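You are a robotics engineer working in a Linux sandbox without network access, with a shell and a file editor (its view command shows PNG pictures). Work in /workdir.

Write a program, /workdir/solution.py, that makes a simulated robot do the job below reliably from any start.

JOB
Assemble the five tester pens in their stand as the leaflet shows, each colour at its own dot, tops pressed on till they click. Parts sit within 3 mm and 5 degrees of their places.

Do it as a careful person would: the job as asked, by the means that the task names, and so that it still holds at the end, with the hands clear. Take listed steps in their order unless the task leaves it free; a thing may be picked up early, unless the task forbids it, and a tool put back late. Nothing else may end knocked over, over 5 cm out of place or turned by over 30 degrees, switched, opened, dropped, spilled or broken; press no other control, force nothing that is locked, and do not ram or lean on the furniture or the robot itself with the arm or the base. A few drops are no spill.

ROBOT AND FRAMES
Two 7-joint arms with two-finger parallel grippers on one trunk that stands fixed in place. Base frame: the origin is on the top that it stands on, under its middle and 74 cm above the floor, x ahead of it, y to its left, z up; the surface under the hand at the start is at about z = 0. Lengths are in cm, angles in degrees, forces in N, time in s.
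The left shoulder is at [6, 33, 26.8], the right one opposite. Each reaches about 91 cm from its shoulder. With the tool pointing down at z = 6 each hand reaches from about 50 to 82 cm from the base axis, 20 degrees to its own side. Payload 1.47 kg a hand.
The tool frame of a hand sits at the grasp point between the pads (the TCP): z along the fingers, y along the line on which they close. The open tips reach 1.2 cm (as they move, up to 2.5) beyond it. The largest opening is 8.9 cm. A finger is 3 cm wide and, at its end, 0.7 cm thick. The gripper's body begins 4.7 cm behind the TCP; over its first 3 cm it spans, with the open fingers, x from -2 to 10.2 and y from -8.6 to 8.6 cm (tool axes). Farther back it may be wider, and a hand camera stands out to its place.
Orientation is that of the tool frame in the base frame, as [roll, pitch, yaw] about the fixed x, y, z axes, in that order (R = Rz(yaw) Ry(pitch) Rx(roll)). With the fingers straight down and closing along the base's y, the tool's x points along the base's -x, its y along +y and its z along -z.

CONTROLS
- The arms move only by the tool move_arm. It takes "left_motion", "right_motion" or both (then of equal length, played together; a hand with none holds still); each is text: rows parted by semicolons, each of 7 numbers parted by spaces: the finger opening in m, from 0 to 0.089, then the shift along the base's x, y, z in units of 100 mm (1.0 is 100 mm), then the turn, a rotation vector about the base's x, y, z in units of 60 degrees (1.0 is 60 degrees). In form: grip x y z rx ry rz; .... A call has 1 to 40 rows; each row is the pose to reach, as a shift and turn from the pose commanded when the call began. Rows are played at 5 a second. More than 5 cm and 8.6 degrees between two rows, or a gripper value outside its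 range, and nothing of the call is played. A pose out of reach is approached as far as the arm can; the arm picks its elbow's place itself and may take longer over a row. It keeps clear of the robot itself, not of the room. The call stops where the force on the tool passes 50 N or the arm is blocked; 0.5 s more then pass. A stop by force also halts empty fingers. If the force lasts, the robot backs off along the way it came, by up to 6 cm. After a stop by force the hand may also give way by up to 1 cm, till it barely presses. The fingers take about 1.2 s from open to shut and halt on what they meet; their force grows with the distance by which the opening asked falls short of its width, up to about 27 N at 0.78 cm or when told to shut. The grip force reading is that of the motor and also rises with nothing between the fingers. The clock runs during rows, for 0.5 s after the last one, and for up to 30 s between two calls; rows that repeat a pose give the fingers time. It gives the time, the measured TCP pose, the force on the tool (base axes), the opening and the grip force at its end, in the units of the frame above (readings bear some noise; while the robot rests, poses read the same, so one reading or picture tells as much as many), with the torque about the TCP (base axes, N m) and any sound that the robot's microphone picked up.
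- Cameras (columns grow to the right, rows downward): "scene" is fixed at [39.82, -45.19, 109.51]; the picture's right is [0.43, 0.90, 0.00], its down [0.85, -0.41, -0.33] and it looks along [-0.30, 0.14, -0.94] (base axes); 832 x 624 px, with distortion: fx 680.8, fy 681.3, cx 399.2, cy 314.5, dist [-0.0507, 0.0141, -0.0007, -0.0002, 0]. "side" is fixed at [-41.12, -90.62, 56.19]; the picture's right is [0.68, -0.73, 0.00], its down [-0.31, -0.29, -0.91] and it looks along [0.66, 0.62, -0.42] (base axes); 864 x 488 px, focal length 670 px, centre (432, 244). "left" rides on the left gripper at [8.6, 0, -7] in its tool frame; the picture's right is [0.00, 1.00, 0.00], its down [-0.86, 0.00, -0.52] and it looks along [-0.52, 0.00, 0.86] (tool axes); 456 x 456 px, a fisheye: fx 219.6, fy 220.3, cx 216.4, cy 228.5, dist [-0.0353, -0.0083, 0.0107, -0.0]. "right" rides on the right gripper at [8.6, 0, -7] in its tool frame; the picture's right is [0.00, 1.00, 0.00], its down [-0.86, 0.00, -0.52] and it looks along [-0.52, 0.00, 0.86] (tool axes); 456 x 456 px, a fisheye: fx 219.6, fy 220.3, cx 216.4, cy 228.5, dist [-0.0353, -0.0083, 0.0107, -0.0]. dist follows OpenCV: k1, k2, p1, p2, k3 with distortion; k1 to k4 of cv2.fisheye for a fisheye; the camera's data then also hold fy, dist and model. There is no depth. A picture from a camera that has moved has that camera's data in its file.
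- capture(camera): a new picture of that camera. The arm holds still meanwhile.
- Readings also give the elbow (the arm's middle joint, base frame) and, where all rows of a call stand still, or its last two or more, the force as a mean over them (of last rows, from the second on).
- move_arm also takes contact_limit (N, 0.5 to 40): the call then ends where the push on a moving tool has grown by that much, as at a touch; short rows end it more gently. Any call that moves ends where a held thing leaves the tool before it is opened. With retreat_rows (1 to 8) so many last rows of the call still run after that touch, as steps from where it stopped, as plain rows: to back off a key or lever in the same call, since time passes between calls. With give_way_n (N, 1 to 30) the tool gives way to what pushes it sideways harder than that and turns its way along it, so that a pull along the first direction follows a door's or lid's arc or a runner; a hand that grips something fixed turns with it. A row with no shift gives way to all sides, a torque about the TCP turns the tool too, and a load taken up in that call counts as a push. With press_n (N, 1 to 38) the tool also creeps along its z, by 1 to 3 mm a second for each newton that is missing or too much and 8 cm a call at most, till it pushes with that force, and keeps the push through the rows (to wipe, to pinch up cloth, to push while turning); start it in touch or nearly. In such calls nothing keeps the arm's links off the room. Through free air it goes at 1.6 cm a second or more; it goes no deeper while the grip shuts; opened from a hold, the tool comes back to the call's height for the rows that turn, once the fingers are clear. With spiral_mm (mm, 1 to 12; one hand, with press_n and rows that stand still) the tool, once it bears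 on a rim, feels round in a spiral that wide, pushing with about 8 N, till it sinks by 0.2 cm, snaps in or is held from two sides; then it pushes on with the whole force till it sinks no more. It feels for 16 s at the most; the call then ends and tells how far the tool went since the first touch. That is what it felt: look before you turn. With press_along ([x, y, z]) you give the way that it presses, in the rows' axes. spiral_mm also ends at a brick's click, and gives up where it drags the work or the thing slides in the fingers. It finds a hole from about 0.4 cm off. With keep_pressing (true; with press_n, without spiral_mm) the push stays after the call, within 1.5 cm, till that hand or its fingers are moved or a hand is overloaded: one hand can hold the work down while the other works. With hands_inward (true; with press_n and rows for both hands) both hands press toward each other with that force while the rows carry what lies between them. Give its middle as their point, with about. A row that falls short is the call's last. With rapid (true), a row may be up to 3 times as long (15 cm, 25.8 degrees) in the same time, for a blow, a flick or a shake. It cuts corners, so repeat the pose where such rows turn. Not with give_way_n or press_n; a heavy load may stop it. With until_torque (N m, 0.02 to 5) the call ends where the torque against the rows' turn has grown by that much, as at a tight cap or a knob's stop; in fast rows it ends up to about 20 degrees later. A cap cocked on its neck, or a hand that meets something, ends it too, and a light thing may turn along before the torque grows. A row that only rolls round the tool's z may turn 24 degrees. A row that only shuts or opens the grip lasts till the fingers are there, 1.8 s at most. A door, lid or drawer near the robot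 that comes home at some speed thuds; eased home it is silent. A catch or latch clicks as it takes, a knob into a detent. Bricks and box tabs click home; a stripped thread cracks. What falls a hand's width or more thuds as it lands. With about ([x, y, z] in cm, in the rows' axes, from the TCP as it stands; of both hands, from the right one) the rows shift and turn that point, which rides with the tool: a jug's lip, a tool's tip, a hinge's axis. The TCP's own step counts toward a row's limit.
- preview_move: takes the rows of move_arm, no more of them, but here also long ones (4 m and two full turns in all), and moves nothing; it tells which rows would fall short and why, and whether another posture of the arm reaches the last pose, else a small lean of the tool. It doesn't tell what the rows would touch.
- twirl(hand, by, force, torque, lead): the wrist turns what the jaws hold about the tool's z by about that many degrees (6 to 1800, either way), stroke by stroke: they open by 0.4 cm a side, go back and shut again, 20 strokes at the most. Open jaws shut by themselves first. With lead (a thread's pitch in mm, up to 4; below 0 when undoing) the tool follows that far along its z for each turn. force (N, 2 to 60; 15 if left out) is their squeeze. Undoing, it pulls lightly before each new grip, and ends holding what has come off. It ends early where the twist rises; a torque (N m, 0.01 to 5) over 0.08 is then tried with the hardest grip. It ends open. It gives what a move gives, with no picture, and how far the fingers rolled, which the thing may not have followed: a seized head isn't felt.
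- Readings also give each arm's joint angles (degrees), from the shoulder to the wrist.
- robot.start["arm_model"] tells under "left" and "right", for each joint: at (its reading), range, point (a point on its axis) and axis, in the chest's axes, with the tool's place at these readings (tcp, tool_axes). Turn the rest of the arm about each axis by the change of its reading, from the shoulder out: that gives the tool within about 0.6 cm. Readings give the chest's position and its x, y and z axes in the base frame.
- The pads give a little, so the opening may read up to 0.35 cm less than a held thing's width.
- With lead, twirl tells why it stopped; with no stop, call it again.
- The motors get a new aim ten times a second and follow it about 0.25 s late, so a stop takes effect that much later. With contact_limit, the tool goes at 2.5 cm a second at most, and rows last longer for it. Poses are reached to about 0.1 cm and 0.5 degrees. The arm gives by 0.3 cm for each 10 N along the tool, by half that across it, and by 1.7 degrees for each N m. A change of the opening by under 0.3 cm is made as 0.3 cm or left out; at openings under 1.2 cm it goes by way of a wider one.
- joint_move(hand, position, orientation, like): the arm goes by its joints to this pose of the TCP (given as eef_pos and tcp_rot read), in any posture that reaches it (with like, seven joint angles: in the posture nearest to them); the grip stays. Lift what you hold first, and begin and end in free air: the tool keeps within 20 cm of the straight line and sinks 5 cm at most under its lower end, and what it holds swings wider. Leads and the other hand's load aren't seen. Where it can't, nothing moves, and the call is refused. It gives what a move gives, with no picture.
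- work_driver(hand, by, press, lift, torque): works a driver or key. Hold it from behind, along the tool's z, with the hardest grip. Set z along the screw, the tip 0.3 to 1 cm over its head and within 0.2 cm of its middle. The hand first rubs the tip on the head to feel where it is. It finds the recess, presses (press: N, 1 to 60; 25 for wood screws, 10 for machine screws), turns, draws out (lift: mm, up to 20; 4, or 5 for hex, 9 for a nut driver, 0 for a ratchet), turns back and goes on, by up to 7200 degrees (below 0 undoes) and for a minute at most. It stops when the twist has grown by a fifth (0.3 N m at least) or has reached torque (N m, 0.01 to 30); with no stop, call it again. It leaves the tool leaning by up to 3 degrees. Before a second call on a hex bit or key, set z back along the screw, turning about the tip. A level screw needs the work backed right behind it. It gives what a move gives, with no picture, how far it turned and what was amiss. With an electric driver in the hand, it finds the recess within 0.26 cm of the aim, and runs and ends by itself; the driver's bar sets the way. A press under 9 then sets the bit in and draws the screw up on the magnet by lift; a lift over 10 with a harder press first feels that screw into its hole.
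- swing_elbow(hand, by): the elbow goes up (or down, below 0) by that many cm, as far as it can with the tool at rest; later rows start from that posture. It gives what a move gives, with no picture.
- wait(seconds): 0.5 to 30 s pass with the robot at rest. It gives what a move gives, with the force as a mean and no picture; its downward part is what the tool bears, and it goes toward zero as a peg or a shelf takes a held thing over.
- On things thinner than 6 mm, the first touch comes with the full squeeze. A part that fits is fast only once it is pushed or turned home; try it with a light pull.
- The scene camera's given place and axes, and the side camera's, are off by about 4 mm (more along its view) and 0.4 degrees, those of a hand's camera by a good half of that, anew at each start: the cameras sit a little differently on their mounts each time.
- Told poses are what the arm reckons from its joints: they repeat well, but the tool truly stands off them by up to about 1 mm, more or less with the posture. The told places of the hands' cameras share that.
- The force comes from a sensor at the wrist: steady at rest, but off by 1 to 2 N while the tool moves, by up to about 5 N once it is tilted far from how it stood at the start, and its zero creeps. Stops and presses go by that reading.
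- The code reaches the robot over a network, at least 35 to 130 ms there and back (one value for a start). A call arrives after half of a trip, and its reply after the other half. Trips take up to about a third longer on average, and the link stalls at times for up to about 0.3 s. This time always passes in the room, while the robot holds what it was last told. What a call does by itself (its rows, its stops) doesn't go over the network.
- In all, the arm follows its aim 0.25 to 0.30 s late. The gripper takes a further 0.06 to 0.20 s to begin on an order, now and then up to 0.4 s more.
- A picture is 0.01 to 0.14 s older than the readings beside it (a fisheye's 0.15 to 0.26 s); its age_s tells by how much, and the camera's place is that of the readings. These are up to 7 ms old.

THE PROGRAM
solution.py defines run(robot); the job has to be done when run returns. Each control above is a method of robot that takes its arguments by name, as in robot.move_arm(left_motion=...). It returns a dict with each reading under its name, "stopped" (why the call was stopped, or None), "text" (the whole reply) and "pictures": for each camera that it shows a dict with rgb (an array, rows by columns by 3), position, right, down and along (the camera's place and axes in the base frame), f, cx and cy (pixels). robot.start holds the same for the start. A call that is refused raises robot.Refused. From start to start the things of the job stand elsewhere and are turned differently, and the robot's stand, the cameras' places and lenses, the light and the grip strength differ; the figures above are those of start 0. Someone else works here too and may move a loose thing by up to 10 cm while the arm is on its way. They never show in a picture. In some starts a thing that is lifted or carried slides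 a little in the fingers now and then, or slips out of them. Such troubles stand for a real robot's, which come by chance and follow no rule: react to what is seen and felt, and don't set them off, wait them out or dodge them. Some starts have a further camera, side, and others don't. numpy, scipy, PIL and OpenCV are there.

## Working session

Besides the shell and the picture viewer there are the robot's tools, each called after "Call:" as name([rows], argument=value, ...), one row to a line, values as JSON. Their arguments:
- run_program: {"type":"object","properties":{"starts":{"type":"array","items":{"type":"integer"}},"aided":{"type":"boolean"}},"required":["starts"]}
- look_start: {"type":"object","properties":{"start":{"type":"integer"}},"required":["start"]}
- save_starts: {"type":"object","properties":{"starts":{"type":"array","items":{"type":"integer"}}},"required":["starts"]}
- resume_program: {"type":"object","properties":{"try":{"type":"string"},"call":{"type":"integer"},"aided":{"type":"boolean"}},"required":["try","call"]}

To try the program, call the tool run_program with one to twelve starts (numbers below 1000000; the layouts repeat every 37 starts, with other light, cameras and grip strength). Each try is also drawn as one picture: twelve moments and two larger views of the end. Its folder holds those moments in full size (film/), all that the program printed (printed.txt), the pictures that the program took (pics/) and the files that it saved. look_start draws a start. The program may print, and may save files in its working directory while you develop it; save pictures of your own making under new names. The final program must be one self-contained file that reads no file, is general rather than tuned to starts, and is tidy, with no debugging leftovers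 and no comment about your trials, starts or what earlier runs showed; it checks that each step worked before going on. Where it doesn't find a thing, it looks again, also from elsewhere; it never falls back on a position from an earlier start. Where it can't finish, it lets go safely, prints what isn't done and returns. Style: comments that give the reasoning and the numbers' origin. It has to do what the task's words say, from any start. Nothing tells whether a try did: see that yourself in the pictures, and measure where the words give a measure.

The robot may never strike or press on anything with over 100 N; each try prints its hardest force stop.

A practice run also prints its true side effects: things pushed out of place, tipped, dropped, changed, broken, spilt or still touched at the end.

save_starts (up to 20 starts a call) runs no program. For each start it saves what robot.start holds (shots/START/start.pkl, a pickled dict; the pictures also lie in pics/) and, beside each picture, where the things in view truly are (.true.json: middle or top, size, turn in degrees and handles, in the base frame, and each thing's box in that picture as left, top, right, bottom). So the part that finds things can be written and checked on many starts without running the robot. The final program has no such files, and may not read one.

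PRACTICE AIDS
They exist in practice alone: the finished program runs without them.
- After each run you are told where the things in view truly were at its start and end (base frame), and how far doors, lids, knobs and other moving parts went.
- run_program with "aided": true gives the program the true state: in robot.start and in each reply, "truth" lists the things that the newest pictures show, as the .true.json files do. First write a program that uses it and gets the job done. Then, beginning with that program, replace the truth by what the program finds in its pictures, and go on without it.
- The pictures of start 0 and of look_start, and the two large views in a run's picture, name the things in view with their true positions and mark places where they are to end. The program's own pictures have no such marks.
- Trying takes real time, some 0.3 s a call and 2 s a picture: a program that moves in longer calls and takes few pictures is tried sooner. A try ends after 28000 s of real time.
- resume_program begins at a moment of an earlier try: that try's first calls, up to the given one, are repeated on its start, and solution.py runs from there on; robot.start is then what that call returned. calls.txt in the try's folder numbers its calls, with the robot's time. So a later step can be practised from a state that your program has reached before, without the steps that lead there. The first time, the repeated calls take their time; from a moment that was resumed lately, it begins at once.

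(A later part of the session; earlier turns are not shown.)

Call:
run_program(starts=[102,91,79,81], aided=true)

```text
start 102: the program ran to its end; ended at 748 s after 473 calls; force stops 0; side effects: none; picture: runs/026_start102/film.png
truly, at the start (base frame, cm): black pen barrel middle [21.9, 17.4, 2.7], turned -90.0 degrees; bare black refill middle [25.5, -26.3, 6.6], turned -90.0 degrees; blue pen barrel middle [21.9, 30.0, 2.7], turned -90.0 degrees; bare blue refill middle [25.5, -38.8, 6.6], turned -90.0 degrees; red pen barrel middle [21.9, 21.6, 2.7], turned -90.0 degrees; bare red refill middle [25.5, -30.4, 6.6], turned -90.0 degrees; green pen barrel middle [21.9, 13.2, 2.7], turned -90.0 degrees; bare green refill middle [25.5, -22.1, 6.6], turned -90.0 degrees; orange pen barrel middle [21.9, 25.8, 2.7], turned -90.0 degrees; bare orange refill middle [25.5, -34.6, 6.6], turned -90.0 degrees; black pen top middle [17.6, -30.5, 3.5], turned -90.0 degrees; blue pen top middle [21.2, -32.1, 1.5], turned -5.0 degrees; red pen top middle [20.8, -35.3, 1.5], turned 15.0 degrees; green pen top middle [14.7, -23.1, 1.5], turned -31.0 degrees; orange pen top middle [17.6, -26.3, 3.5], turned -90.0 degrees; tester pen leaflet middle [44.3, -2.4, 13.3], turned -96.0 degrees
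truly, at the end (base frame, cm): black pen barrel middle [21.6, 3.9, 7.4], turned 122.0 degrees; bare black refill middle [21.6, 4.0, 6.9], turned -43.0 degrees; blue pen barrel middle [21.6, -0.4, 7.4], turned 22.0 degrees; bare blue refill middle [21.7, -0.4, 6.9], turned -66.0 degrees; red pen barrel middle [21.7, -4.5, 7.4], turned 5.0 degrees; bare red refill middle [21.6, -4.5, 6.9], turned -80.0 degrees; green pen barrel middle [21.7, -8.6, 7.4], turned -112.0 degrees; bare green refill middle [21.7, -8.6, 6.9], turned -89.0 degrees; orange pen barrel middle [21.6, -12.9, 7.4], turned -112.0 degrees; bare orange refill middle [21.6, -12.9, 6.9], turned -55.0 degrees; black pen top middle [21.6, 3.9, 14.3], turned -105.0 degrees; blue pen top middle [21.2, -32.1, 1.5], turned -5.0 degrees; red pen top middle [20.8, -35.3, 1.5], turned 15.0 degrees; green pen top middle [14.7, -23.1, 1.5], turned -30.0 degrees; orange pen top middle [21.6, -12.9, 14.3], turned -60.0 degrees; pen parts board middle [21.8, -4.5, 2.6], turned -90.0 degrees
  #168 LEANS green barrel [-0.02  0.02 -0.01] tilt 2
  #276 straight green barrel [ 0.08  0.12 -0.01] tilt 0
  #297 LOST refill orange
  #356 search ('refill', 'orange')
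  #377 LOST refill orange
  #377 search ('refill', 'orange')
#407 stage top
  #443 LOST top green
  #465 search ('top', 'green')
#473 stage nudge
END missing [('top', 'blue'), ('top', 'red'), ('top', 'green')] cpu 42

start 91: the program ran to its end; ended at 994 s after 595 calls; force stops 0; side effects: none; picture: runs/026_start91/film.png
truly, at the start (base frame, cm): black pen barrel middle [21.9, 7.4, 2.7], turned -90.0 degrees; bare black refill middle [25.5, -36.4, 6.6], turned -90.0 degrees; blue pen barrel middle [21.9, 20.0, 2.7], turned -90.0 degrees; bare blue refill middle [25.5, -48.8, 6.6], turned -90.0 degrees; red pen barrel middle [21.9, 11.6, 2.7], turned -90.0 degrees; bare red refill middle [25.5, -40.4, 6.6], turned -90.0 degrees; green pen barrel middle [21.9, 3.2, 2.7], turned -90.0 degrees; bare green refill middle [25.5, -32.2, 6.6], turned -90.0 degrees; orange pen barrel middle [21.9, 15.8, 2.7], turned -90.0 degrees; bare orange refill middle [25.5, -44.7, 6.6], turned -90.0 degrees; black pen top middle [17.6, -40.5, 3.5], turned -90.0 degrees; blue pen top middle [21.0, -42.5, 1.5], turned -2.0 degrees; red pen top middle [15.5, -56.0, 0.6], turned -129.0 degrees; green pen top middle [14.9, -31.6, 1.5], turned -2.0 degrees; orange pen top middle [21.5, -37.9, 1.5], turned -46.0 degrees; sign post middle [9.8, -86.7, 7.0], turned -90.0 degrees
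truly, at the end (base frame, cm): black pen barrel middle [21.6, -6.1, 7.4], turned 141.0 degrees; bare black refill middle [21.6, -6.2, 6.9], turned -76.0 degrees; blue pen barrel middle [21.6, -10.3, 7.4], turned 22.0 degrees; bare blue refill middle [21.6, -10.4, 6.9], turned -34.0 degrees; red pen barrel middle [21.6, -14.5, 7.4], turned 23.0 degrees; bare red refill middle [21.6, -14.5, 6.9], turned -56.0 degrees; green pen barrel middle [21.6, -18.7, 7.4], turned -137.0 degrees; bare green refill middle [21.6, -18.7, 6.9], turned -58.0 degrees; orange pen barrel middle [21.6, -22.9, 7.4], turned -156.0 degrees; bare orange refill middle [21.5, -22.9, 6.9], turned -26.0 degrees; black pen top middle [21.6, -6.1, 14.3], turned 134.0 degrees; blue pen top middle [21.6, -10.3, 14.3], turned -169.0 degrees; red pen top middle [21.6, -14.5, 14.3], turned 82.0 degrees; green pen top middle [14.9, -31.6, 1.5], turned -2.0 degrees; orange pen top middle [21.6, -22.9, 14.3], turned -53.0 degrees; pen tester stand middle [20.8, -14.5, 3.4], turned -90.0 degrees
  #112 LEANS blue barrel [ 0.    0.13 -0.05] tilt 5
  #257 straight blue barrel [ 0.1  -0.17 -0.05] tilt 0
  #297 MOVED refill red [ 0.06 -4.24  0.  ] dot 1.0 [-0.06  4.32 -0.  ] tilt 1
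  #297 LOST refill orange
  #300 LOST refill red
  #300 search ('refill', 'red')
  #327 LOST refill green
  #327 search ('refill', 'green')
  #348 search ('refill', 'orange')
  #377 LOST refill orange
  #377 search ('refill', 'orange')
#410 stage top
#445 take top red r [ 0.   3.9 -1. ] cost 1.9 op 2.3 [-0.03  0.09 -0.1 ] tilt 90
#480 take top blue r [  0. -10.] cost 1.9 op 4.3 [-0.05  0.04 -0.1 ] tilt 90
  grip 3.60
Trying again: there is no place to lay the blue top down
  #484 move r [21.6, -42.54, 11.73] F [0.1, 0.6, -0.1] w 3.6 [] 0.74*
#498 take top orange r [  0. -10.] cost 3.6 op 3.6 [ 0.01  0.04 -0.1 ] tilt 90
  grip 1.25
#512 take top orange r [30.   2.5 -1. ] cost 0.3 op 2.3 [-0.11  0.04 -0.1 ] tilt 90
#546 take top blue r [ 0.  -0.1] cost 0.7 op 4.3 [-0.04  0.12 -0.1 ] tilt 90
  grip 3.60
  #553 other posture [ 40. -78. -42. 145.  76. -44.  20.] [ 22. -64. -40. 149.  72. -25.  34.]
#565 take top blue r [22.   2.8 -1. ] cost 3.6 op 2.3 [ 0.04  0.06 -0.1 ] tilt 90
#595 stage nudge
END missing [('top', 'green')] cpu 117

start 79: the program ran to its end; ended at 1046 s after 600 calls; force stops 0; side effects: none; picture: runs/026_start79/film.png
truly, at the start (base frame, cm): black pen barrel middle [26.9, 7.4, 2.7], turned -90.0 degrees; bare black refill middle [30.5, -36.4, 6.6], turned -90.0 degrees; blue pen barrel middle [26.9, 20.0, 2.7], turned -90.0 degrees; bare blue refill middle [30.5, -48.8, 6.6], turned -90.0 degrees; red pen barrel middle [26.9, 11.6, 2.7], turned -90.0 degrees; bare red refill middle [30.5, -40.4, 6.6], turned -90.0 degrees; green pen barrel middle [26.9, 3.2, 2.7], turned -90.0 degrees; bare green refill middle [30.5, -32.2, 6.6], turned -90.0 degrees; orange pen barrel middle [26.9, 15.8, 2.7], turned -90.0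 degrees; bare orange refill middle [30.5, -44.7, 6.6], turned -90.0 degrees; black pen top middle [26.2, -40.4, 1.5], turned 57.0 degrees; blue pen top middle [20.0, -45.5, 1.5], turned -14.0 degrees; red pen top middle [32.1, -51.7, 1.5], turned 92.0 degrees; green pen top middle [19.6, -30.2, 1.5], turned 26.0 degrees; orange pen top middle [19.8, -36.7, 1.5], turned 14.0 degrees; blue letter tile middle [8.8, -83.9, 4.1], turned -90.0 degrees
truly, at the end (base frame, cm): black pen barrel middle [26.6, -6.0, 7.4], turned -107.0 degrees; bare black refill middle [26.6, -6.1, 6.9], turned -28.0 degrees; blue pen barrel middle [26.6, -10.3, 7.4], turned -114.0 degrees; bare blue refill middle [26.6, -10.3, 6.9], turned -127.0 degrees; red pen barrel middle [26.5, -14.5, 7.4], turned -113.0 degrees; bare red refill middle [26.5, -14.5, 6.9], turned -35.0 degrees; green pen barrel middle [26.7, -18.7, 7.4], turned -124.0 degrees; bare green refill middle [26.7, -18.6, 6.9], turned -54.0 degrees; orange pen barrel middle [26.6, -22.8, 7.4], turned -141.0 degrees; bare orange refill middle [26.7, -22.8, 6.9], turned -21.0 degrees; black pen top middle [26.6, -6.0, 14.3], turned 109.0 degrees; blue pen top middle [19.0, -44.5, 1.5], turned 161.0 degrees; red pen top middle [26.6, -14.5, 14.3], turned -71.0 degrees; green pen top middle [19.6, -30.2, 1.5], turned 26.0 degrees; orange pen top middle [26.8, -33.5, 1.5], turned 24.0 degrees; pen parts board middle [26.8, -14.5, 2.6], turned -90.0 degrees
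 -0.9] w 3.59 [] 0.61*
#493 take top green r [ 9. 18.] cost 2.2 op 2.0 [-0.05  0.16 -0.08] tilt 90
Trying again: the fingers met something on their way down
  #495 move r [19.19, -29.35, 5.3] F [-0.4, -0.5, -0.6] w 2.08 [] 0.61*
#504 take top orange r [  0. -32.] cost 4.2 op 4.4 [-0.04  0.02 -0.08] tilt 90
  grip 3.59
Trying again: there is no place to lay the orange top down
  #508 move r [19.85, -36.69, 11.92] F [-0.3, -0.2, -1.1] w 3.59 [] 0.61*
#518 take top blue r [  0. -25.] cost 3.6 op 4.4 [ 0.01  0.05 -0.08] tilt 90
  grip 2.83
Trying again: there is no place to lay the blue top down
  #522 move r [19.58, -45.51, 11.84] F [-0.5, 0.0, -0.9] w 2.83 [] 0.61*
#533 take top red r [2.  0.1] cost 2.0 op 4.3 [ 0.07 -0.03 -0.08] tilt 90
  grip 2.83
#549 take top red r [30.   2.5 -1. ] cost 3.3 op 2.3 [-0.04 -0.02 -0.08] tilt 90
#580 take top green l [ 9. 10.] cost 1.9 op 2.0 [ 0.03  0.14 -0.08] tilt 90
Trying again: the fingers met something on their way down
  #584 move l [18.98, -29.17, 5.41] F [0.0, 0.5, 0.4] w 2.0 [] 0.60*
#594 take top orange r [  0. -32.] cost 4.4 op 4.4 [-0.08 -0.01 -0.08] tilt 90
  grip 3.59
Trying again: there is no place to lay the orange top down
  #598 move r [19.76, -36.68, 11.84] F [-0.4, -0.6, -1.4] w 3.59 [] 0.60*
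  #600 other posture [-56. -42.  49. 162.  19.  81. 149.] [-54. -47.  41. 155.  14.  94. 147.]
  #600 join r [19.91, -36.65, 18.17] F [-0.7, -0.4, -2.5] w 0.0 ['stopped (right hand): the held thing left the tool; the commanded pose is now the measured one']
 line 1713, in f
    r=old(self,*a,**k)
  File "solution.py", line 1673, in assemble
    self.recover()
    ~~~~~~~~~~~~^^
  File "solution.py", line 1713, in f
    r=old(self,*a,**k)
  File "solution.py", line 1654, in recover
    self.put_back(hand)
    ~~~~~~~~~~~~~^^^^^^
  File "solution.py", line 1642, in put_back
    self.go(hand, q)
    ~~~~~~~^^^^^^^^^
  File "solution.py", line 1218, in go
    hand.travel(q, self.obstacles())
    ~~~~~~~~~~~^^^^^^^^^^^^^^^^^^^^^
  File "solution.py", line 391, in travel
    if all(self.joint_step(q) for q in legs):
       ~~~^^^^^^^^^^^^^^^^^^^^^^^^^^^^^^^^^^
  File "solution.py", line 391, in <genexpr>
    if all(self.joint_step(q) for q in legs):
           ~~~~~~~~~~~~~~~^^^
  File "solution.py", line 404, in joint_step
    raise Trouble('the %s arm was stopped on its way' % self.side)
<run_path>.Trouble: the right arm was stopped on its way

END missing [('top', 'blue'), ('top', 'green'), ('top', 'orange')] cpu 140

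start 81: the program ran to its end; ended at 728 s after 470 calls; force stops 0; side effects: none; picture: runs/026_start81/film.png
truly, at the start (base frame, cm): black pen barrel middle [21.9, 12.4, 2.7], turned -90.0 degrees; bare black refill middle [25.5, -31.3, 6.6], turned -90.0 degrees; blue pen barrel middle [21.9, 25.0, 2.7], turned -90.0 degrees; bare blue refill middle [25.5, -43.8, 6.6], turned -90.0 degrees; red pen barrel middle [21.9, 16.6, 2.7], turned -90.0 degrees; bare red refill middle [25.5, -35.4, 6.6], turned -90.0 degrees; green pen barrel middle [21.9, 8.2, 2.7], turned -90.0 degrees; bare green refill middle [25.5, -27.1, 6.6], turned -90.0 degrees; orange pen barrel middle [21.9, 20.8, 2.7], turned -90.0 degrees; bare orange refill middle [25.5, -39.6, 6.6], turned -90.0 degrees; black pen top middle [17.6, -35.5, 3.5], turned -90.0 degrees; blue pen top middle [22.8, -41.2, 1.5], turned -15.0 degrees; red pen top middle [22.3, -45.1, 1.5], turned -5.0 degrees; green pen top middle [17.6, -27.1, 3.5], turned -90.0 degrees; orange pen top middle [15.0, -32.1, 1.5], turned -4.0 degrees; tester pen leaflet middle [43.4, -20.0, 13.3], turned -89.0 degrees
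truly, at the end (base frame, cm): black pen barrel middle [21.6, -1.1, 7.4], turned 157.0 degrees; blue pen barrel middle [21.7, -5.4, 7.4], turned 22.0 degrees; bare blue refill middle [21.7, -5.3, 6.9], turned -51.0 degrees; red pen barrel middle [21.7, -9.5, 7.4], turned 12.0 degrees; bare red refill middle [21.7, -9.5, 6.9], turned -56.0 degrees; green pen barrel middle [21.6, -13.7, 7.4], turned -112.0 degrees; bare green refill middle [21.5, -13.7, 6.9], turned -80.0 degrees; orange pen barrel middle [21.7, -17.9, 7.4], turned -123.0 degrees; bare orange refill middle [21.7, -17.9, 6.9], turned -44.0 degrees; blue pen top middle [22.8, -41.2, 1.5], turned -15.0 degrees; red pen top middle [22.3, -45.1, 1.5], turned -5.0 degrees; green pen top middle [17.6, -27.1, 3.5], turned -90.0 degrees; orange pen top middle [15.0, -32.1, 1.5], turned -4.0 degrees; pen parts board middle [21.8, -9.5, 2.6], turned -90.0 degrees; pen tester stand middle [20.8, -9.5, 3.4], turned -90.0 degrees; tester pen leaflet middle [43.4, -20.0, 13.3], turned -89.0 degrees
.89, 10.5] F [-0.5, -0.1, 0.3] w 2.16 [] 0.65*
Trying again: the left hand was stopped short
  #439 move l [17.57, -27.16, 12.48] F [-0.5, 0.2, 0.0] w 2.16 [] 0.65*
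  #444 joint_move REFUSED [  58.   35.   28.   87.  -17.   62. -136.] [  56.   36.   30.   87.  -20.   62. -149.] [7.13 7.1 ]
  #445 joint_move REFUSED [  58.   35.   28.   87.  -17.   62. -136.] [  56.   36.   30.   87.  -20.   62. -149.] [7.13 7.1 ]
  #447 joint_move REFUSED [  54.   36.   29.   85.  -18.   59. -144.] [  56.   36.   30.   87.  -20.   62. -149.] [6.97 7.1 ]
  #449 joint_move REFUSED [  55.   36.   29.   85.  -19.   60. -146.] [  56.   36.   30.   87.  -20.   62. -149.] [6.96 7.1 ]
  #451 joint_move REFUSED [  54.   36.   29.   86.  -20.   65. -149.] [  56.   36.   30.   87.  -20.   62. -149.] [7.04 7.1 ]
Trying again: the left arm did not arrive
  #450 join l [20.69, -25.67, 14.09] F [-0.6, 0.0, 0.4] w 2.16 [] 0.65*
  #453 joint_move REFUSED [  54.   33.   30.   81.  -18.   73. -150.] [  56.   36.   31.   87.  -20.   62. -149.] [6.51 7.09]
  #454 joint_move REFUSED [  54.   33.   30.   81.  -18.   73. -150.] [  56.   36.   31.   87.  -20.   62. -149.] [6.51 7.09]
  #456 joint_move REFUSED [  55.   32.   31.   82.  -22.   68. -153.] [  56.   36.   31.   87.  -20.   62. -149.] [6.65 7.09]
  #458 joint_move REFUSED [  54.   33.   32.   83.  -19.   67. -150.] [  56.   36.   31.   87.  -20.   62. -149.] [6.68 7.09]
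  #460 joint_move REFUSED [  54.   36.   30.   86.  -21.   62. -150.] [  56.   36.   31.   87.  -20.   62. -149.] [7.02 7.09]
Trying again: the left arm did not arrive
  #459 join l [20.34, -27.42, 14.24] F [-0.5, 0.2, 0.1] w 2.16 [] 0.65*
  #462 joint_move REFUSED [  54.   33.   32.   81.  -19.   70. -151.] [  56.   36.   30.   87.  -19.   62. -149.] [6.51 7.1 ]
  #463 joint_move REFUSED [  54.   33.   32.   81.  -19.   70. -151.] [  56.   36.   30.   87.  -19.   62. -149.] [6.51 7.1 ]
  #465 joint_move REFUSED [  57.   34.   28.   83.  -20.   62. -148.] [  56.   36.   30.   87.  -19.   62. -149.] [6.8 7.1]
  #467 joint_move REFUSED [  56.   35.   29.   86.  -19.   63. -148.] [  56.   36.   30.   87.  -19.   62. -149.] [7.01 7.1 ]
  #469 joint_move REFUSED [  54.   35.   27.   88.  -21.   63. -149.] [  56.   36.   30.   87.  -19.   62. -149.] [7.2 7.1]
Trying again: the left arm did not arrive
  #468 join l [23.47, -25.07, 13.06] F [-0.9, 0.0, 0.3] w 2.16 [] 0.65*
#470 stage nudge
END missing [('top', 'blue'), ('top', 'red'), ('top', 'green'), ('top', 'orange')] cpu 46
```

```bash
cd /workdir && ls && wc -l src/*.py dbg.py && cat build.sh && cat src/00_head.py src/10_geometry.py src/20_body.py
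```

```text
a.txt
aid.py
b.txt
build.sh
cal.pkl
data.py
dbg.py
exp.py
exp_collect.py
fix.pkl
job0.py
k0.py
kin0.py
lib0.py
off.py
pics
runs
saved.py
shots
solution.py
src
start0
t1.py
t10.py
t11.py
t12.py
t13.py
t14.py
t15.py
t16.py
t17.py
t18.py
t19.py
t2.py
t3.py
t4.py
t5.py
t6.py
t7.py
t8.py
t9.py
truth.py
tw.py
v
   10 src/00_head.py
  102 src/10_geometry.py
  129 src/20_body.py
  192 src/30_motion.py
   43 src/40_parts.py
   96 src/45_kit.py
  137 src/50_holds.py
   98 src/55_pushes.py
  362 src/60_seeing.py
  163 src/70_bench.py
  333 src/80_job.py
   93 dbg.py
 1758 total
#!/bin/bash
# usage: build.sh [extra files...]
cd /workdir
python3 - "$@" <<'P'
import glob,sys
parts=[open(f).read().strip('\n') for f in sorted(glob.glob('src/*.py'))+sys.argv[1:]]
open('solution.py','w').write('\n\n\n'.join(parts)+'\n')
P
import collections
import functools
import itertools

import cv2
import numpy as np
from scipy import ndimage
from scipy.optimize import least_squares
from scipy.sparse.csgraph import dijkstra
from scipy.spatial.transform import Rotation
# ---------------------------------------------------------------- geometry

UP = np.array([0.0, 0.0, 1.0])


def unit(v):
    v = np.asarray(v, float)
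    return v / np.maximum(np.linalg.norm(v, axis=-1, keepdims=True), 1e-12)


def turn(axis, degrees):
    return Rotation.from_rotvec(unit(axis) * np.radians(degrees)).as_matrix()


def heading(degrees):
    return np.stack(np.broadcast_arrays(np.cos(np.radians(degrees)), np.sin(np.radians(degrees)), 0.0), -1)


def bearing(v):
    return np.degrees(np.arctan2(v[1], v[0]))


def tool_axes(z, x):
    """The tool's orientation with the fingers along z and the camera's side toward x."""
    z = unit(z)
    x = unit(np.asarray(x, float) - z * np.dot(x, z))
    return np.column_stack([x, np.cross(z, x), z])


def angle_between(Ra, Rb):
    return np.degrees(Rotation.from_matrix(Ra @ Rb.T).magnitude())


class Box:
    def __init__(self, centre, axes, size):
        self.centre, self.axes, self.half = np.asarray(centre, float), axes, np.asarray(size, float) / 2
        self.bound = np.linalg.norm(self.half)

    def distance(self, points):
        d = np.abs((points - self.centre) @ self.axes) - self.half
        outside = np.maximum(d, 0)
        return np.sqrt(np.einsum('...i,...i', outside, outside)) + np.minimum(d.max(-1), 0)

    def hides(self, points, eye):
        """Whether the box lies between the eye and each point."""
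        start, ray = (eye - self.centre) @ self.axes, (points - eye) @ self.axes + 1e-9
        a, b = (-self.half - start) / ray, (self.half - start) / ray
        enters, leaves = np.minimum(a, b).max(-1), np.maximum(a, b).min(-1)
        return (enters < leaves) & (enters < 1) & (leaves > 0)


class Rod:
    """A cylinder with flat ends from a to b."""

    def __init__(self, a, b, radius):
        a, b = np.asarray(a, float), np.asarray(b, float)
        self.centre, self.axis, self.radius = (a + b) / 2, unit(b - a), radius
        self.half = np.linalg.norm(b - a) / 2
        self.bound = self.half + radius

    def distance(self, points):
        d = points - self.centre
        s = d @ self.axis
        across = np.sqrt(np.maximum(np.einsum('...i,...i', d, d) - s * s, 0)) - self.radius
        along = np.abs(s) - self.half
        return np.hypot(np.maximum(across, 0), np.maximum(along, 0)) + np.minimum(np.maximum(across, along), 0)

    def hides(self, points, eye):
        axes = tool_axes(self.axis, eye - self.centre)
        return Box(self.centre, axes, 2 * np.array([self.radius, self.radius, self.half])).hides(points, eye)


class Place:
    """A level frame."""

    def __init__(self, origin, yaw):
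        self.origin, self.yaw, self.axes = np.asarray(origin, float), yaw, turn(UP, yaw)

    def at(self, points):
        return self.origin + points @ self.axes.T

    def box(self, centre, size):
        return Box(self.at(centre), self.axes, size)

    def moved(self, change):
        return Place(self.origin + change[:3], self.yaw + change[3])

    def grid(self, half_x, half_y, pitch):
        x, y = (np.arange(-round(half / pitch), round(half / pitch) + 1) * pitch for half in (half_x, half_y))
        return self.at(np.stack(np.broadcast_arrays(x[:, None], y, 0), -1))


def ramp(x, low, high):
    return np.clip((x - low) / (high - low), 0, 1)


def clearance(solids, points, radii):
    """The least gap between the solids and each set of balls (sets x balls x 3)."""
    gap = np.full(points.shape[:-1], 99.0)
    for solid in solids:
        gap = np.minimum(gap, solid.distance(points))
    return (gap - radii).min(-1)
# ---------------------------------------------------------------- the robot's body

# Balls that cover the right arm, fitted to its outline in the cameras; the left arm is its mirror image.
# Each row: link, place from the shoulder with all joints at zero, radius.
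ARM_BALLS = np.array([
    (0, 0, 0, -24, 5.5), (0, 0, 0, -18, 4.8), (0, 0, 0, -12, 5.0),
    (1, 0, 0, -6, 5.2), (1, 0, -2.5, 0, 5.5), (1, 0, 3, 0, 5.5),
    (2, 0, 7.5, 0, 5.2), (2, 0, 7.5, 6, 4.8), (2, 0, 3.5, 12, 5.2), (2, 0, -2, 12, 5.2), (2, 0, 0, 17, 5.0),
    (3, 0, 0, 22, 5.0), (3, 5.25, 2.5, 29.3, 5.0), (3, 5.25, -2.5, 29.3, 5.0),
    (4, 5.25, -7, 29.3, 4.6), (4, 2, -7.5, 34, 4.2), (4, -2.5, -7, 38, 4.5), (4, -2.5, 0, 38, 4.8),
    (4, -2.5, 0, 44, 4.6),
    (5, -2.5, 0, 49, 4.6), (5, -2.5, -4, 54, 3.6), (5, -2.5, -7, 58.5, 3.2), (5, -2.5, -6.5, 63.55, 4.2),
    (6, -2.5, -1, 63.55, 4.4), (6, -2.5, 4, 63.55, 4.4), (6, -10.1, 0, 61, 4.5), (6, -10.1, 0, 67, 4.3),
    (7, -10.1, 0, 72, 4.2)])
# The gripper's housing, its connector box, and the camera on its bracket (tool frame: x, y, z, radius).
PALM_BALLS = np.array([
    (0, 0, -6.7, 2.3), (0, 3.2, -6.7, 2.3), (0, -3.2, -6.7, 2.3), (0, 2.3, -10, 3.4), (0, -2.3, -10, 3.4),
    (0, 0, -13.5, 4.3), (-4.2, 1, -10, 2.3), (-4.2, -1, -10, 2.3), (6, 0, -11.3, 1.3), (9.3, 0, -8.2, 2.6)])
# One finger: x, distance outward from its pad, z from its tip, radius. It is 0.7 cm thick at the tip and
# 1.35 cm from 1.2 cm back. Bare points let the corners come within a millimetre of the work.
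FINGER_POINTS = np.array(
    [(x, out, z, 0) for x in np.linspace(-1.5, 1.5, 7) for z, thick in ((0, 0.7), (-0.6, 0.85)) for out in (0, thick)]
    + [(x, out, z, 0) for x in np.linspace(-1.5, 1.5, 5) for out in (0, 1.35) for z in (-1.2, -2.1, -3.0, -3.9)])
KNUCKLE_BALLS = np.array([(0.5, 0.9, -5.0, 1.05), (-0.5, 0.9, -5.0, 1.05), (0, 2.6, -5.6, 1.2), (0, 3.9, -6.8, 1.4)])
FINGER_BALLS = np.array([(x, 0.55, z, 0.95) for x in (-0.8, 0.8) for z in (-0.7, -2.1, -3.5)])
# The camera mast between the arms, with the bracket at its foot and the head on top.
MAST = [Box([1, 0, 6.5], np.eye(3), [19, 11, 13]), Rod([0, 0, 10], [-20, 0, 75], 2.5),
        Box([-14, 0, 78], np.eye(3), [16, 24, 14])]
FEET = [Rod([6, y, -20], [6, y, 25], 5.2) for y in (-33, 33)]
CAMERA_PLACE = np.array([8.6, 0.0, -7.0])


def finger_reach(opening):
    """How far the tips stand beyond the TCP: they swing on 5.5 cm links, from 2.5 cm to 1.2 cm when open."""
    return np.sqrt(5.5 ** 2 - (opening / 2 - 0.9) ** 2) - 3.0


def both_fingers(shape, opening):
    """The points of both fingers in the tool frame, for one opening or for each of several."""
    one = shape + np.stack(np.broadcast_arrays(0, opening / 2, finger_reach(opening), 0), -1)[..., None, :]
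    return np.concatenate([one, one * [1, -1, 1, 1]], -2)


def hand_balls(opening):
    return np.vstack([PALM_BALLS, both_fingers(np.vstack([KNUCKLE_BALLS, FINGER_BALLS]), opening)])


def placed(points, positions, orientations):
    """Points of the tool frame in the base frame, for each of several tool poses."""
    return points[..., :3] @ np.swapaxes(orientations, -1, -2) + positions[..., None, :]


class Arm:
    """Kinematics of one arm, for many postures at once (rows of seven joint angles)."""

    def __init__(self, model, chest):
        R, t, points, axes = np.eye(3), np.zeros(3), [], []
        for axis, point, at in zip(model['axis'], model['point'], model['at']):
            points.append(R @ point + t)
            axes.append(R @ unit(axis))
            back = turn(axis, -at)
            R, t = R @ back, t + R @ (point - back @ point)
        self.points, self.axes = np.array(points) + chest, np.array(axes)
        self.tcp = R @ model['tcp'] + t + chest
        self.tool = Rotation.from_matrix(R @ np.transpose(model['tool_axes'])).as_matrix()
        self.low, self.high = np.transpose(model['range'])
        self.cross = np.array([np.cross(np.eye(3), axis) for axis in self.axes])
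        self.mirror = np.sign(self.axes[0, 2])
        self.link = ARM_BALLS[:, 0].astype(int)
        self.balls = self.points[0] + ARM_BALLS[:, 1:4] * [1, self.mirror, 1]

    def frames(self, q):
        q = np.radians(np.atleast_2d(q))[..., None, None]
        steps = np.eye(3) + np.sin(q) * self.cross + (1 - np.cos(q)) * (self.cross @ self.cross)
        R, t = np.empty((len(q), 8, 3, 3)), np.zeros((len(q), 8, 3))
        R[:, 0] = np.eye(3)
        for i, point in enumerate(self.points):
            R[:, i + 1] = R[:, i] @ steps[:, i]
            t[:, i + 1] = t[:, i] + R[:, i] @ point - R[:, i + 1] @ point
        return R, t

    def pose(self, q):
        R, t = self.frames(q)
        return R[:, 7] @ self.tcp + t[:, 7], R[:, 7] @ self.tool

    def jacobian(self, q):
        """Also the pose. A radian of turn is weighed as 20 cm, the length of the hand."""
        R, t = self.frames(q)
        position = R[:, 7] @ self.tcp + t[:, 7]
        axes = np.einsum('nkij,kj->nki', R[:, :7], self.axes)
        points = np.einsum('nkij,kj->nki', R[:, :7], self.points) + t[:, :7]
        J = np.concatenate([np.cross(axes, position[:, None] - points), 20 * axes], 2)
        return J, position, R[:, 7] @ self.tool

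    def solve(self, positions, orientations, q, steps=30):
        """Damped least squares from the postures q. Gives the postures and which of them reach their pose."""
        q = np.array(np.atleast_2d(q), float)
        for _ in range(steps):
            J, position, R = self.jacobian(q)
            twist = Rotation.from_matrix(orientations @ np.swapaxes(R, 1, 2)).as_rotvec()
            error = np.hstack([positions - position, 20 * twist])
            if np.abs(error).max() < 0.01:
                break
            step = np.degrees(J @ np.linalg.solve(np.swapaxes(J, 1, 2) @ J + np.eye(6), error[..., None]))[..., 0]
            step *= np.minimum(1, 25 / np.maximum(np.abs(step).max(1), 1e-9))[:, None]
            q = np.clip(q + step, self.low, self.high)
        return q, np.linalg.norm(error, axis=1) < 0.06

    def slack(self, q):
        """Degrees left to the nearest joint limit."""
        return np.minimum(q - self.low, self.high - q).min(-1)

    def agility(self, q):
        """The least speed of the tool per joint speed (cm a radian); it goes to zero at a singular posture."""
        J = self.jacobian(q)[0]
        return np.sqrt(np.maximum(np.linalg.eigvalsh(np.swapaxes(J, 1, 2) @ J)[:, 0], 0))

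    def body(self, q, on_tool):
        """Centres and radii of the arm's balls, followed by those that ride on the tool."""
        R, t = self.frames(q)
        arm = np.einsum('nkij,kj->nki', R[:, self.link], self.balls) + t[:, self.link]
        tool = placed(on_tool, R[:, 7] @ self.tcp + t[:, 7], R[:, 7] @ self.tool)
        return np.concatenate([arm, tool], 1), np.concatenate([ARM_BALLS[:, 4], on_tool[:, 3]])

    def own_gap(self, centres, radii):
        """The least gap between links of this arm that can fold against each other."""
        link = np.concatenate([self.link, np.full(len(radii) - len(self.link), 8)])
        i, j = np.nonzero((link[:, None] <= 2) & (link >= 5) | (link[:, None] <= 4) & (link == 8))
        return (np.linalg.norm(centres[:, i] - centres[:, j], axis=-1) - radii[i] - radii[j]).min(-1)
```

```bash
cd /workdir && cat src/30_motion.py src/40_parts.py src/45_kit.py
```

```text
# ---------------------------------------------------------------- moving

class Trouble(Exception):
    """A step did not work out; the caller may look again and retry."""


class Balls:
    def __init__(self, centres, radii):
        self.centres, self.radii = centres, radii

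    def distance(self, points):
        squared = (np.einsum('...i,...i', points, points)[..., None] - 2 * points @ self.centres.T
                   + np.einsum('ki,ki->k', self.centres, self.centres))
        return (np.sqrt(np.maximum(squared, 0)) - self.radii).min(-1)


class Hand:
    """One arm with its gripper and camera. `readings` is shared by both hands; `held` is the part in the fingers,
    in the tool frame."""

    # Resting posture: drawn back over its own foot with the hand 65 cm up, above the other arm's work.
    REST = np.array([15.0, -45.0, 0.0, 105.0, 0.0, 40.0, 0.0])

    def __init__(self, robot, side, readings):
        self.robot, self.side, self.readings = robot, side, readings
        self.arm = Arm(robot.start['arm_model'][side], np.array(robot.start['chest position']))
        self.opening = min(readings[side + '_width'], 8.9)
        self.held, self.grip, self.other = None, 0, None
        self.mount, self.white = np.zeros(6), np.ones(3)
        self.random, self.heard = np.random.default_rng(0), ''

    position = property(lambda self: np.array(self.readings[self.side + '_eef_pos']))
    R = property(lambda self: Rotation.from_euler('xyz', self.readings[self.side + '_tcp_rot'], True).as_matrix())
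    q = property(lambda self: np.array(self.readings[self.side + '_joint angles']))
    width = property(lambda self: self.readings[self.side + '_width'])
    parked = property(lambda self: np.abs(self.q - self.REST).max() < 12)
    load = property(lambda self: self.held.in_room(self.position, self.R))

    def shape(self):
        """Balls that cover the gripper and what it carries."""
        return np.vstack([hand_balls(max(self.opening, self.width))] + ([self.held.balls()] if self.held else []))

    def as_solid(self, q):
        centres, radii = self.arm.body(q, hand_balls(self.opening))
        return Balls(centres[0], radii)

    def gaps(self, q, on_tool, solids, other_q=None):
        """The least gap to the things around, the mast, the other arm and itself, for each posture."""
        centres, radii = self.arm.body(q, on_tool)
        other = self.other.as_solid(self.other.q if other_q is None else other_q)
        free = np.count_nonzero(self.arm.link <= 1)
        around = clearance(solids + MAST + [other], centres[:, free:], radii[free:])
        return np.minimum(around, self.arm.own_gap(centres, radii))

    def shift(self, shift, twist=np.zeros(3), step=2.5, rest=1, **options):
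        """Goes straight by `shift` in rows of `step` cm (6 degrees at most) and stands for `rest` rows."""
        count = int(np.clip(np.ceil(max(np.linalg.norm(shift) / step, np.linalg.norm(twist) / 6)), 1, 40 - rest))
        shares = np.minimum(np.arange(1, count + rest + 1) / count, 1)
        rows = '; '.join(' '.join('%.5f' % v for v in [self.opening / 100, *(shift * s / 10), *(twist * s / 60)])
                         for s in shares)
        reply = self.robot.move_arm(**{self.side + '_motion': rows}, **options)
        self.readings.update(reply)
        self.heard += ' '.join(line for line in reply['text'].splitlines() if line.startswith('heard'))
        return reply

    def reach(self, position, R, **options):
        """A straight move through free air, which has to arrive."""
        twist = Rotation.from_matrix(R @ self.R.T).as_rotvec(degrees=True)
        reply = self.shift(position - self.position, twist * (np.linalg.norm(twist) > 0.3), **options)
        if reply['stopped'] or np.linalg.norm(self.position - position) > 0.5 or angle_between(self.R, R) > 2.5:
            raise Trouble('the %s hand was stopped short' % self.side)

    def aim(self, point, target):
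        """Brings a point of the tool frame to the target. Joint friction leaves each move about 0.05 cm off,
        so smaller errors are not worth a further move."""
        for _ in range(3):
            error = target - self.position - self.R @ point
            if np.linalg.norm(error[:2]) < 0.06 and abs(error[2]) < 0.15:
                break
            self.shift(error * (1 if np.linalg.norm(error) > 0.2 else 0.8), step=1.5)

    def set_opening(self, opening):
        if abs(opening - self.opening) > 0.05:
            self.opening = opening
            self.shift(np.zeros(3), rest=3)

    def look(self):
        """A picture is up to 0.26 s old, so the arm first has to stand still."""
        self.robot.wait(seconds=0.5)
        picture = self.robot.capture(camera=self.side)['pictures'][self.side]
        return View(picture, gripper_outline(self.position, self.R, self.width), self.mount, self.white)

    def route(self, goal, solids, detour):
        """Postures from here to the goal whose straight joint moves keep clear: a lazily checked road map.
        It also goes round singular postures, where the robot refuses joint moves."""
        start, shape = self.q, self.shape()
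        need = min(2.5, self.gaps(np.array([start, goal]), shape, solids).min() - 0.3)
        agility = min(3.5, 0.85 * self.arm.agility(np.array([start, goal])).min())
        weight = np.array([1.5, 1.5, 1, 1.2, 0.6, 0.6, 0.4])

        def fit(q):
            return ((self.gaps(q, shape, solids) > need) & (self.arm.agility(q) > agility)
                    & (self.arm.slack(q) > -0.5) & (self.arm.pose(q)[0][:, 0] > -15))

        def passable(a, b):
            count = int(np.abs((b - a) * weight).sum() / 3) + 2
            return fit(a + np.linspace(0, 1, count + 2)[1:-1, None] * (b - a)).all()

        if not detour and passable(start, goal):
            return [goal]
        for spread, count in ((12, 60), (35, 150), (70, 300)):
            share = np.clip(self.random.uniform(-0.3, 1.3, (3 * count, 1)), 0, 1)
            noise = self.random.normal(0, spread, (3 * count, 7)) * self.random.uniform(0.2, 1, (3 * count, 1))
            nodes = np.clip(start + share * (goal - start) + noise, self.arm.low + 5, self.arm.high - 5)
            nodes = np.vstack([start, goal, nodes[self.gaps(nodes, shape, solids) > need + 1][:count]])
            # Each stop costs as much as 25 degrees, so few long legs are preferred.
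            cost = np.linalg.norm((nodes[:, None] - nodes) * weight, axis=-1)
            cost = cost * (1 + cost / 400) + 25
            cost[0, 1] = cost[1, 0] = np.inf
            passed = set()
            for _ in range(3 * count):
                before = dijkstra(cost, indices=0, return_predecessors=True)[1]
                if before[1] < 0:
                    break
                path = [1]
                while path[-1] != 0:
                    path.append(before[path[-1]])
                for a, b in zip(path, path[1:]):
                    if (a, b) not in passed and not passable(nodes[a], nodes[b]):
                        cost[a, b] = cost[b, a] = np.inf
                        break
                    passed.add((a, b))
                else:
                    return list(nodes[path[-2::-1]])
        raise Trouble('no free way for the %s arm' % self.side)

    def travel(self, goal, solids):
        """Moves by the joints along a planned route, in legs so short that the arm takes them straight.
        Where a leg is refused or ends in another posture, a new route with shorter legs is planned from there."""
        for attempt, longest in enumerate((45, 25, 15, 15, 45)):
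            nodes = [self.q] + self.route(goal, solids, detour=attempt > 1)
            legs = [a + share * (b - a) for a, b in zip(nodes, nodes[1:]) for share in np.linspace(
                0, 1, 1 + int(np.ceil(np.abs((b - a) * [1, 1, 1, 1, 0.8, 0.8, 0.5]).max() / longest - 0.01)))[1:]]
            if all(self.joint_step(q) for q in legs):
                return
        raise Trouble('the %s arm did not arrive' % self.side)

    def joint_step(self, q):
        position, R = (v[0] for v in self.arm.pose(q))
        try:
            reply = self.robot.joint_move(hand=self.side, position=position.tolist(), like=q.tolist(),
                                          orientation=Rotation.from_matrix(R).as_euler('xyz', True).tolist())
        except self.robot.Refused:
            return False
        self.readings.update(reply)
        if reply['stopped']:
            raise Trouble('the %s arm was stopped on its way' % self.side)
        return np.abs(self.q - q).max() < 20

    def postures(self, stations, R, on_tool, solids, seeds):
        """Postures for several tool poses, each to be taken through its stations (poses x stations x 3).

        Gives for each pose and seed the posture at the first station and a cost (inf where it won't do).
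        Room to the joint limits matters: near one the controller throws the elbow about to get further.
        """
        arm, count = self.arm, len(R)
        stations, R = np.repeat(stations, seeds, 0), np.repeat(R, seeds, 0)
        wrist = stations[:, -1] - 25 * R[:, :, 2] - arm.points[0]
        toward = arm.mirror * np.degrees(np.arctan2(wrist[:, 1], wrist[:, 0]))
        q = self.random.normal([0, -10, 0, 125, 0, 60, 0], [30, 20, 0, 15, 60, 35, 110], (len(R), 7))
        q[:, 2] = -q[:, 0]
        q[:, 0] += toward
        q[::seeds] = self.q
        q, cost = np.clip(q, arm.low + 10, arm.high - 10), np.zeros(len(R))
        live = np.arange(len(R))
        for k in range(stations.shape[1] - 1, -1, -1):
            last = k == stations.shape[1] - 1
            found, reached = arm.solve(stations[live, k], R[live], q[live], 30 if last else 8)
            good = reached & (arm.slack(found) > 4) & (last | (np.abs(found - q[live]).max(1) < 35))
            live, found = live[good], found[good]
            if not len(live):
                break
            gap, agility = self.gaps(found, on_tool, solids, self.REST), arm.agility(found)
            strain = (np.maximum(0, 1 - arm.slack(found) / 25) ** 2 * 3 + np.maximum(0, 1 - gap / 5) ** 2 * 3
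                      + np.maximum(0, 1 - agility / 8) ** 2 * 3 + np.maximum(0, np.abs(found[:, 1]) - 60) / 60)
            q[live], cost[live] = found, np.maximum(cost[live], strain)
            live = live[(gap > 0.8) & (agility > 3)]
            if not len(live):
                break
        result = np.full(len(R), np.inf)
        result[live] = cost[live]
        return q.reshape(count, seeds, 7), result.reshape(count, seeds)
# ---------------------------------------------------------------- the parts

COLOURS = ('black', 'blue', 'red', 'green', 'orange')
# Each part as cylinders (from, to, radius) along its axis, counted from the end that points down in the pen.
# The last one is white or clear, the others have the pen's colour. All sizes are measured in rectified pictures.
SHAPES = {'barrel': ((0, 1.0, 0.35), (1.0, 2.0, 0.48), (2.0, 5.7, 0.62), (5.7, 11.8, 0.58)),
          'refill': ((0.6, 9.0, 0.23), (9.0, 10.5, 0.3)),
          'top': ((0, 0.8, 0.4), (0.8, 2.8, 0.65), (2.8, 3.6, 0.43))}


class Part:
    def __init__(self, kind, colour, tip, axis):
        self.kind, self.colour, self.tip, self.axis = kind, colour, np.asarray(tip, float), unit(axis)
        self.length, self.radius = SHAPES[kind][-1][1], max(r for _, _, r in SHAPES[kind])

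    key = property(lambda self: (self.kind, self.colour))
    name = property(lambda self: '%s %s' % (self.colour, self.kind))
    centre = property(lambda self: self.at(self.length / 2))
    upright = property(lambda self: self.axis[2] > 0.9)

    def at(self, along):
        return self.tip + np.multiply.outer(along, self.axis)

    def placed(self, tip, axis):
        return Part(self.kind, self.colour, tip, axis)

    def in_tool(self, position, R):
        return self.placed((self.tip - position) @ R, self.axis @ R)

    def in_room(self, position, R):
        return self.placed(position + R @ self.tip, R @ self.axis)

    def moved(self, change, pivot, axes=np.eye(3)):
        """Shifted, and turned about the pivot, by six figures (cm and degrees) in the given axes."""
        R = Rotation.from_rotvec(axes @ change[3:], degrees=True).as_matrix()
        return self.placed(pivot + R @ (self.tip - pivot) + axes @ change[:3], R @ self.axis)

    def solids(self):
        return [Rod(self.at(a), self.at(b), r) for a, b, r in SHAPES[self.kind]]

    def balls(self):
        along = np.linspace(0.3, self.length - 0.3, int(self.length) + 2)
        return np.column_stack([self.at(along), np.full(len(along), self.radius + 0.1)])
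# ---------------------------------------------------------------- the kit

# The stand, from the middle of its top: five holes and, 2.8 cm beside them, five coloured dots.
ROW = np.arange(2, -3, -1) * 4.2
HOLES, DOTS = (np.array([(x, y, 0) for y in ROW]) for x in (0.8, -2.0))
DISCS, DISC_RADIUS = np.vstack([HOLES, DOTS]), 0.67
STAND = np.array([7.0, 23.0, 5.0])
# The board, from the middle of its top, with the wooden pieces on it (middle, size): the tops' rack, the refills'
# block and the barrels' two rails.
BOARD = np.array([18.0, 77.0, 0.9])
WOOD = (((-4.25, -26, 0.8), (3.5, 21, 1.6)), ((3.75, -26, 2.1), (3.5, 21, 4.2)),
        ((-3.0, 26, 0.8), (1.2, 21, 1.6)), ((3.5, 26, 0.8), (1.2, 21, 1.6)))
# Where the middle one of five parts is kept on the board: its tip and its axis.
KEPT = {'barrel': ((-5.8, 26, 1.8), (1, 0, 0)), 'refill': ((3.75, -26, 0.4), UP), 'top': ((-4.25, -26, 0.8), UP)}
# Height over the stand's top of each fitted part's tip, and of the rim that it goes through.
SEAT = {'barrel': -4.4, 'refill': -4.3, 'top': 6.6}
RIM = {'barrel': 0.0, 'refill': 7.4, 'top': 7.4}


class Surroundings:
    """What may stand around the free zones: nothing steeper than 2 in 1, nor higher than the leaflet (27 cm)."""

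    def __init__(self, *zones):
        self.zones = [Rod([6, y, -200], [6, y, 200], 16) for y in (-33, 33)] + list(zones)

    def distance(self, points):
        outside = np.min([zone.distance(points) for zone in self.zones], 0)
        return np.maximum(points[..., 2] - 27, (points[..., 2] - 2 * outside) / np.sqrt(5))


def wall(direction, distance):
    """Everything beyond that distance along a level direction."""
    return Box(np.multiply(direction, distance + 100), tool_axes(UP, direction), [200, 600, 600])


class Kit:
    """Where the board and the stand are. `order` names the colour of each dot."""

    def __init__(self, board, stand, order):
        self.board, self.stand, self.order = board, stand, order

    table = property(lambda self: wall_below(self.board.origin[2] - BOARD[2]))
    plate = property(lambda self: self.board.box(-BOARD[2] / 2 * UP, BOARD))
    holder = property(lambda self: self.stand.box(-STAND[2] / 2 * UP, STAND))
    wood = property(lambda self: [self.board.box(*piece) for piece in WOOD])
    # The floor's height is well known and fingers have to come close to it, so it counts as 0.35 cm lower.
    floors = property(lambda self: [Box(b.centre - 0.35 * UP, b.axes, 2 * b.half) for b in (self.table, self.plate)])
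    solids = property(lambda self: self.floors + [self.holder] + self.wood)

    def hole(self, colour):
        return self.stand.at(HOLES[self.order.index(colour)])

    def fitted(self, kind, colour):
        return Part(kind, colour, self.hole(colour) + SEAT[kind] * UP, UP)

    def slots(self, kind, colour):
        tip, axis = KEPT[kind]
        return [Part(kind, colour, self.board.at(np.add(tip, [0, y, 0])), self.board.axes @ axis) for y in ROW]

    def spots(self):
        """Flat places to lay a part on, with a cost: between the emptied rails, or on the emptied block."""
        return ([(self.board.at(np.array([0.25, y, 0])), 0) for y in (20, 25, 30)]
                + [(self.board.at(np.array([3.75, y, 0])), 1) for y in (-19.7, -23.9, -28.1, -32.3)])

    def floor(self, points):
        """The height of what a lying part rests on at these points; on the rails that is their notches."""
        height = np.full(points.shape[:-1], self.board.origin[2] - BOARD[2])
        for box, notch in zip([self.plate, self.holder] + self.wood, (0, 0, 0, 0, 0.4, 0.4)):
            over = (np.abs((points - box.centre) @ box.axes) < box.half)[..., :2].all(-1)
            height = np.where(over, np.maximum(height, box.centre[2] + box.half[2] - notch), height)
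        return height

    def lying(self, kind, colour, middle, yaw):
        """The part as it comes to rest there: at the slope that brings its middle lowest."""
        part = Part(kind, colour, middle, heading(yaw))
        along, radius = np.array([(s, r) for a, b, r in SHAPES[kind] for s in np.linspace(a + 0.15, b - 0.15, 7)]).T
        along -= part.length / 2
        slopes = np.radians(np.arange(-30, 31))[:, None]
        # A step too high to lean on is a wall, and the part's end only seems to be over it.
        floor, level = self.floor(part.at(along)), self.floor(part.tip)
        floor[floor > level + 0.3 * part.length] = level
        heights = (floor + radius * np.cos(slopes) - along * np.sin(slopes)).max(1)
        best = np.argmin(heights + 0.02 * np.abs(slopes[:, 0]))
        axis = part.axis * np.cos(slopes[best]) + UP * np.sin(slopes[best])
        return part.placed([*middle[:2], heights[best]] - axis * part.length / 2, axis)

    def keep_out(self):
        """The arms stay low only over the board and toward the robot, as the leaflet and other work stand close
        to it. They also keep from the wall behind the table and from the doorway beyond its left end."""
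        x, y, _ = self.board.origin
        return [Surroundings(self.board.box([-40.5, 0, 0], [100, 99, 400])), wall([1, 0, 0], x + 36),
                Box([x + 46, y + 111, 0], np.eye(3), [100, 100, 400]), wall([0, 1, 0], 62)]


def wall_below(height):
    return Box([0, 0, height - 5], np.eye(3), [400, 400, 10])
```

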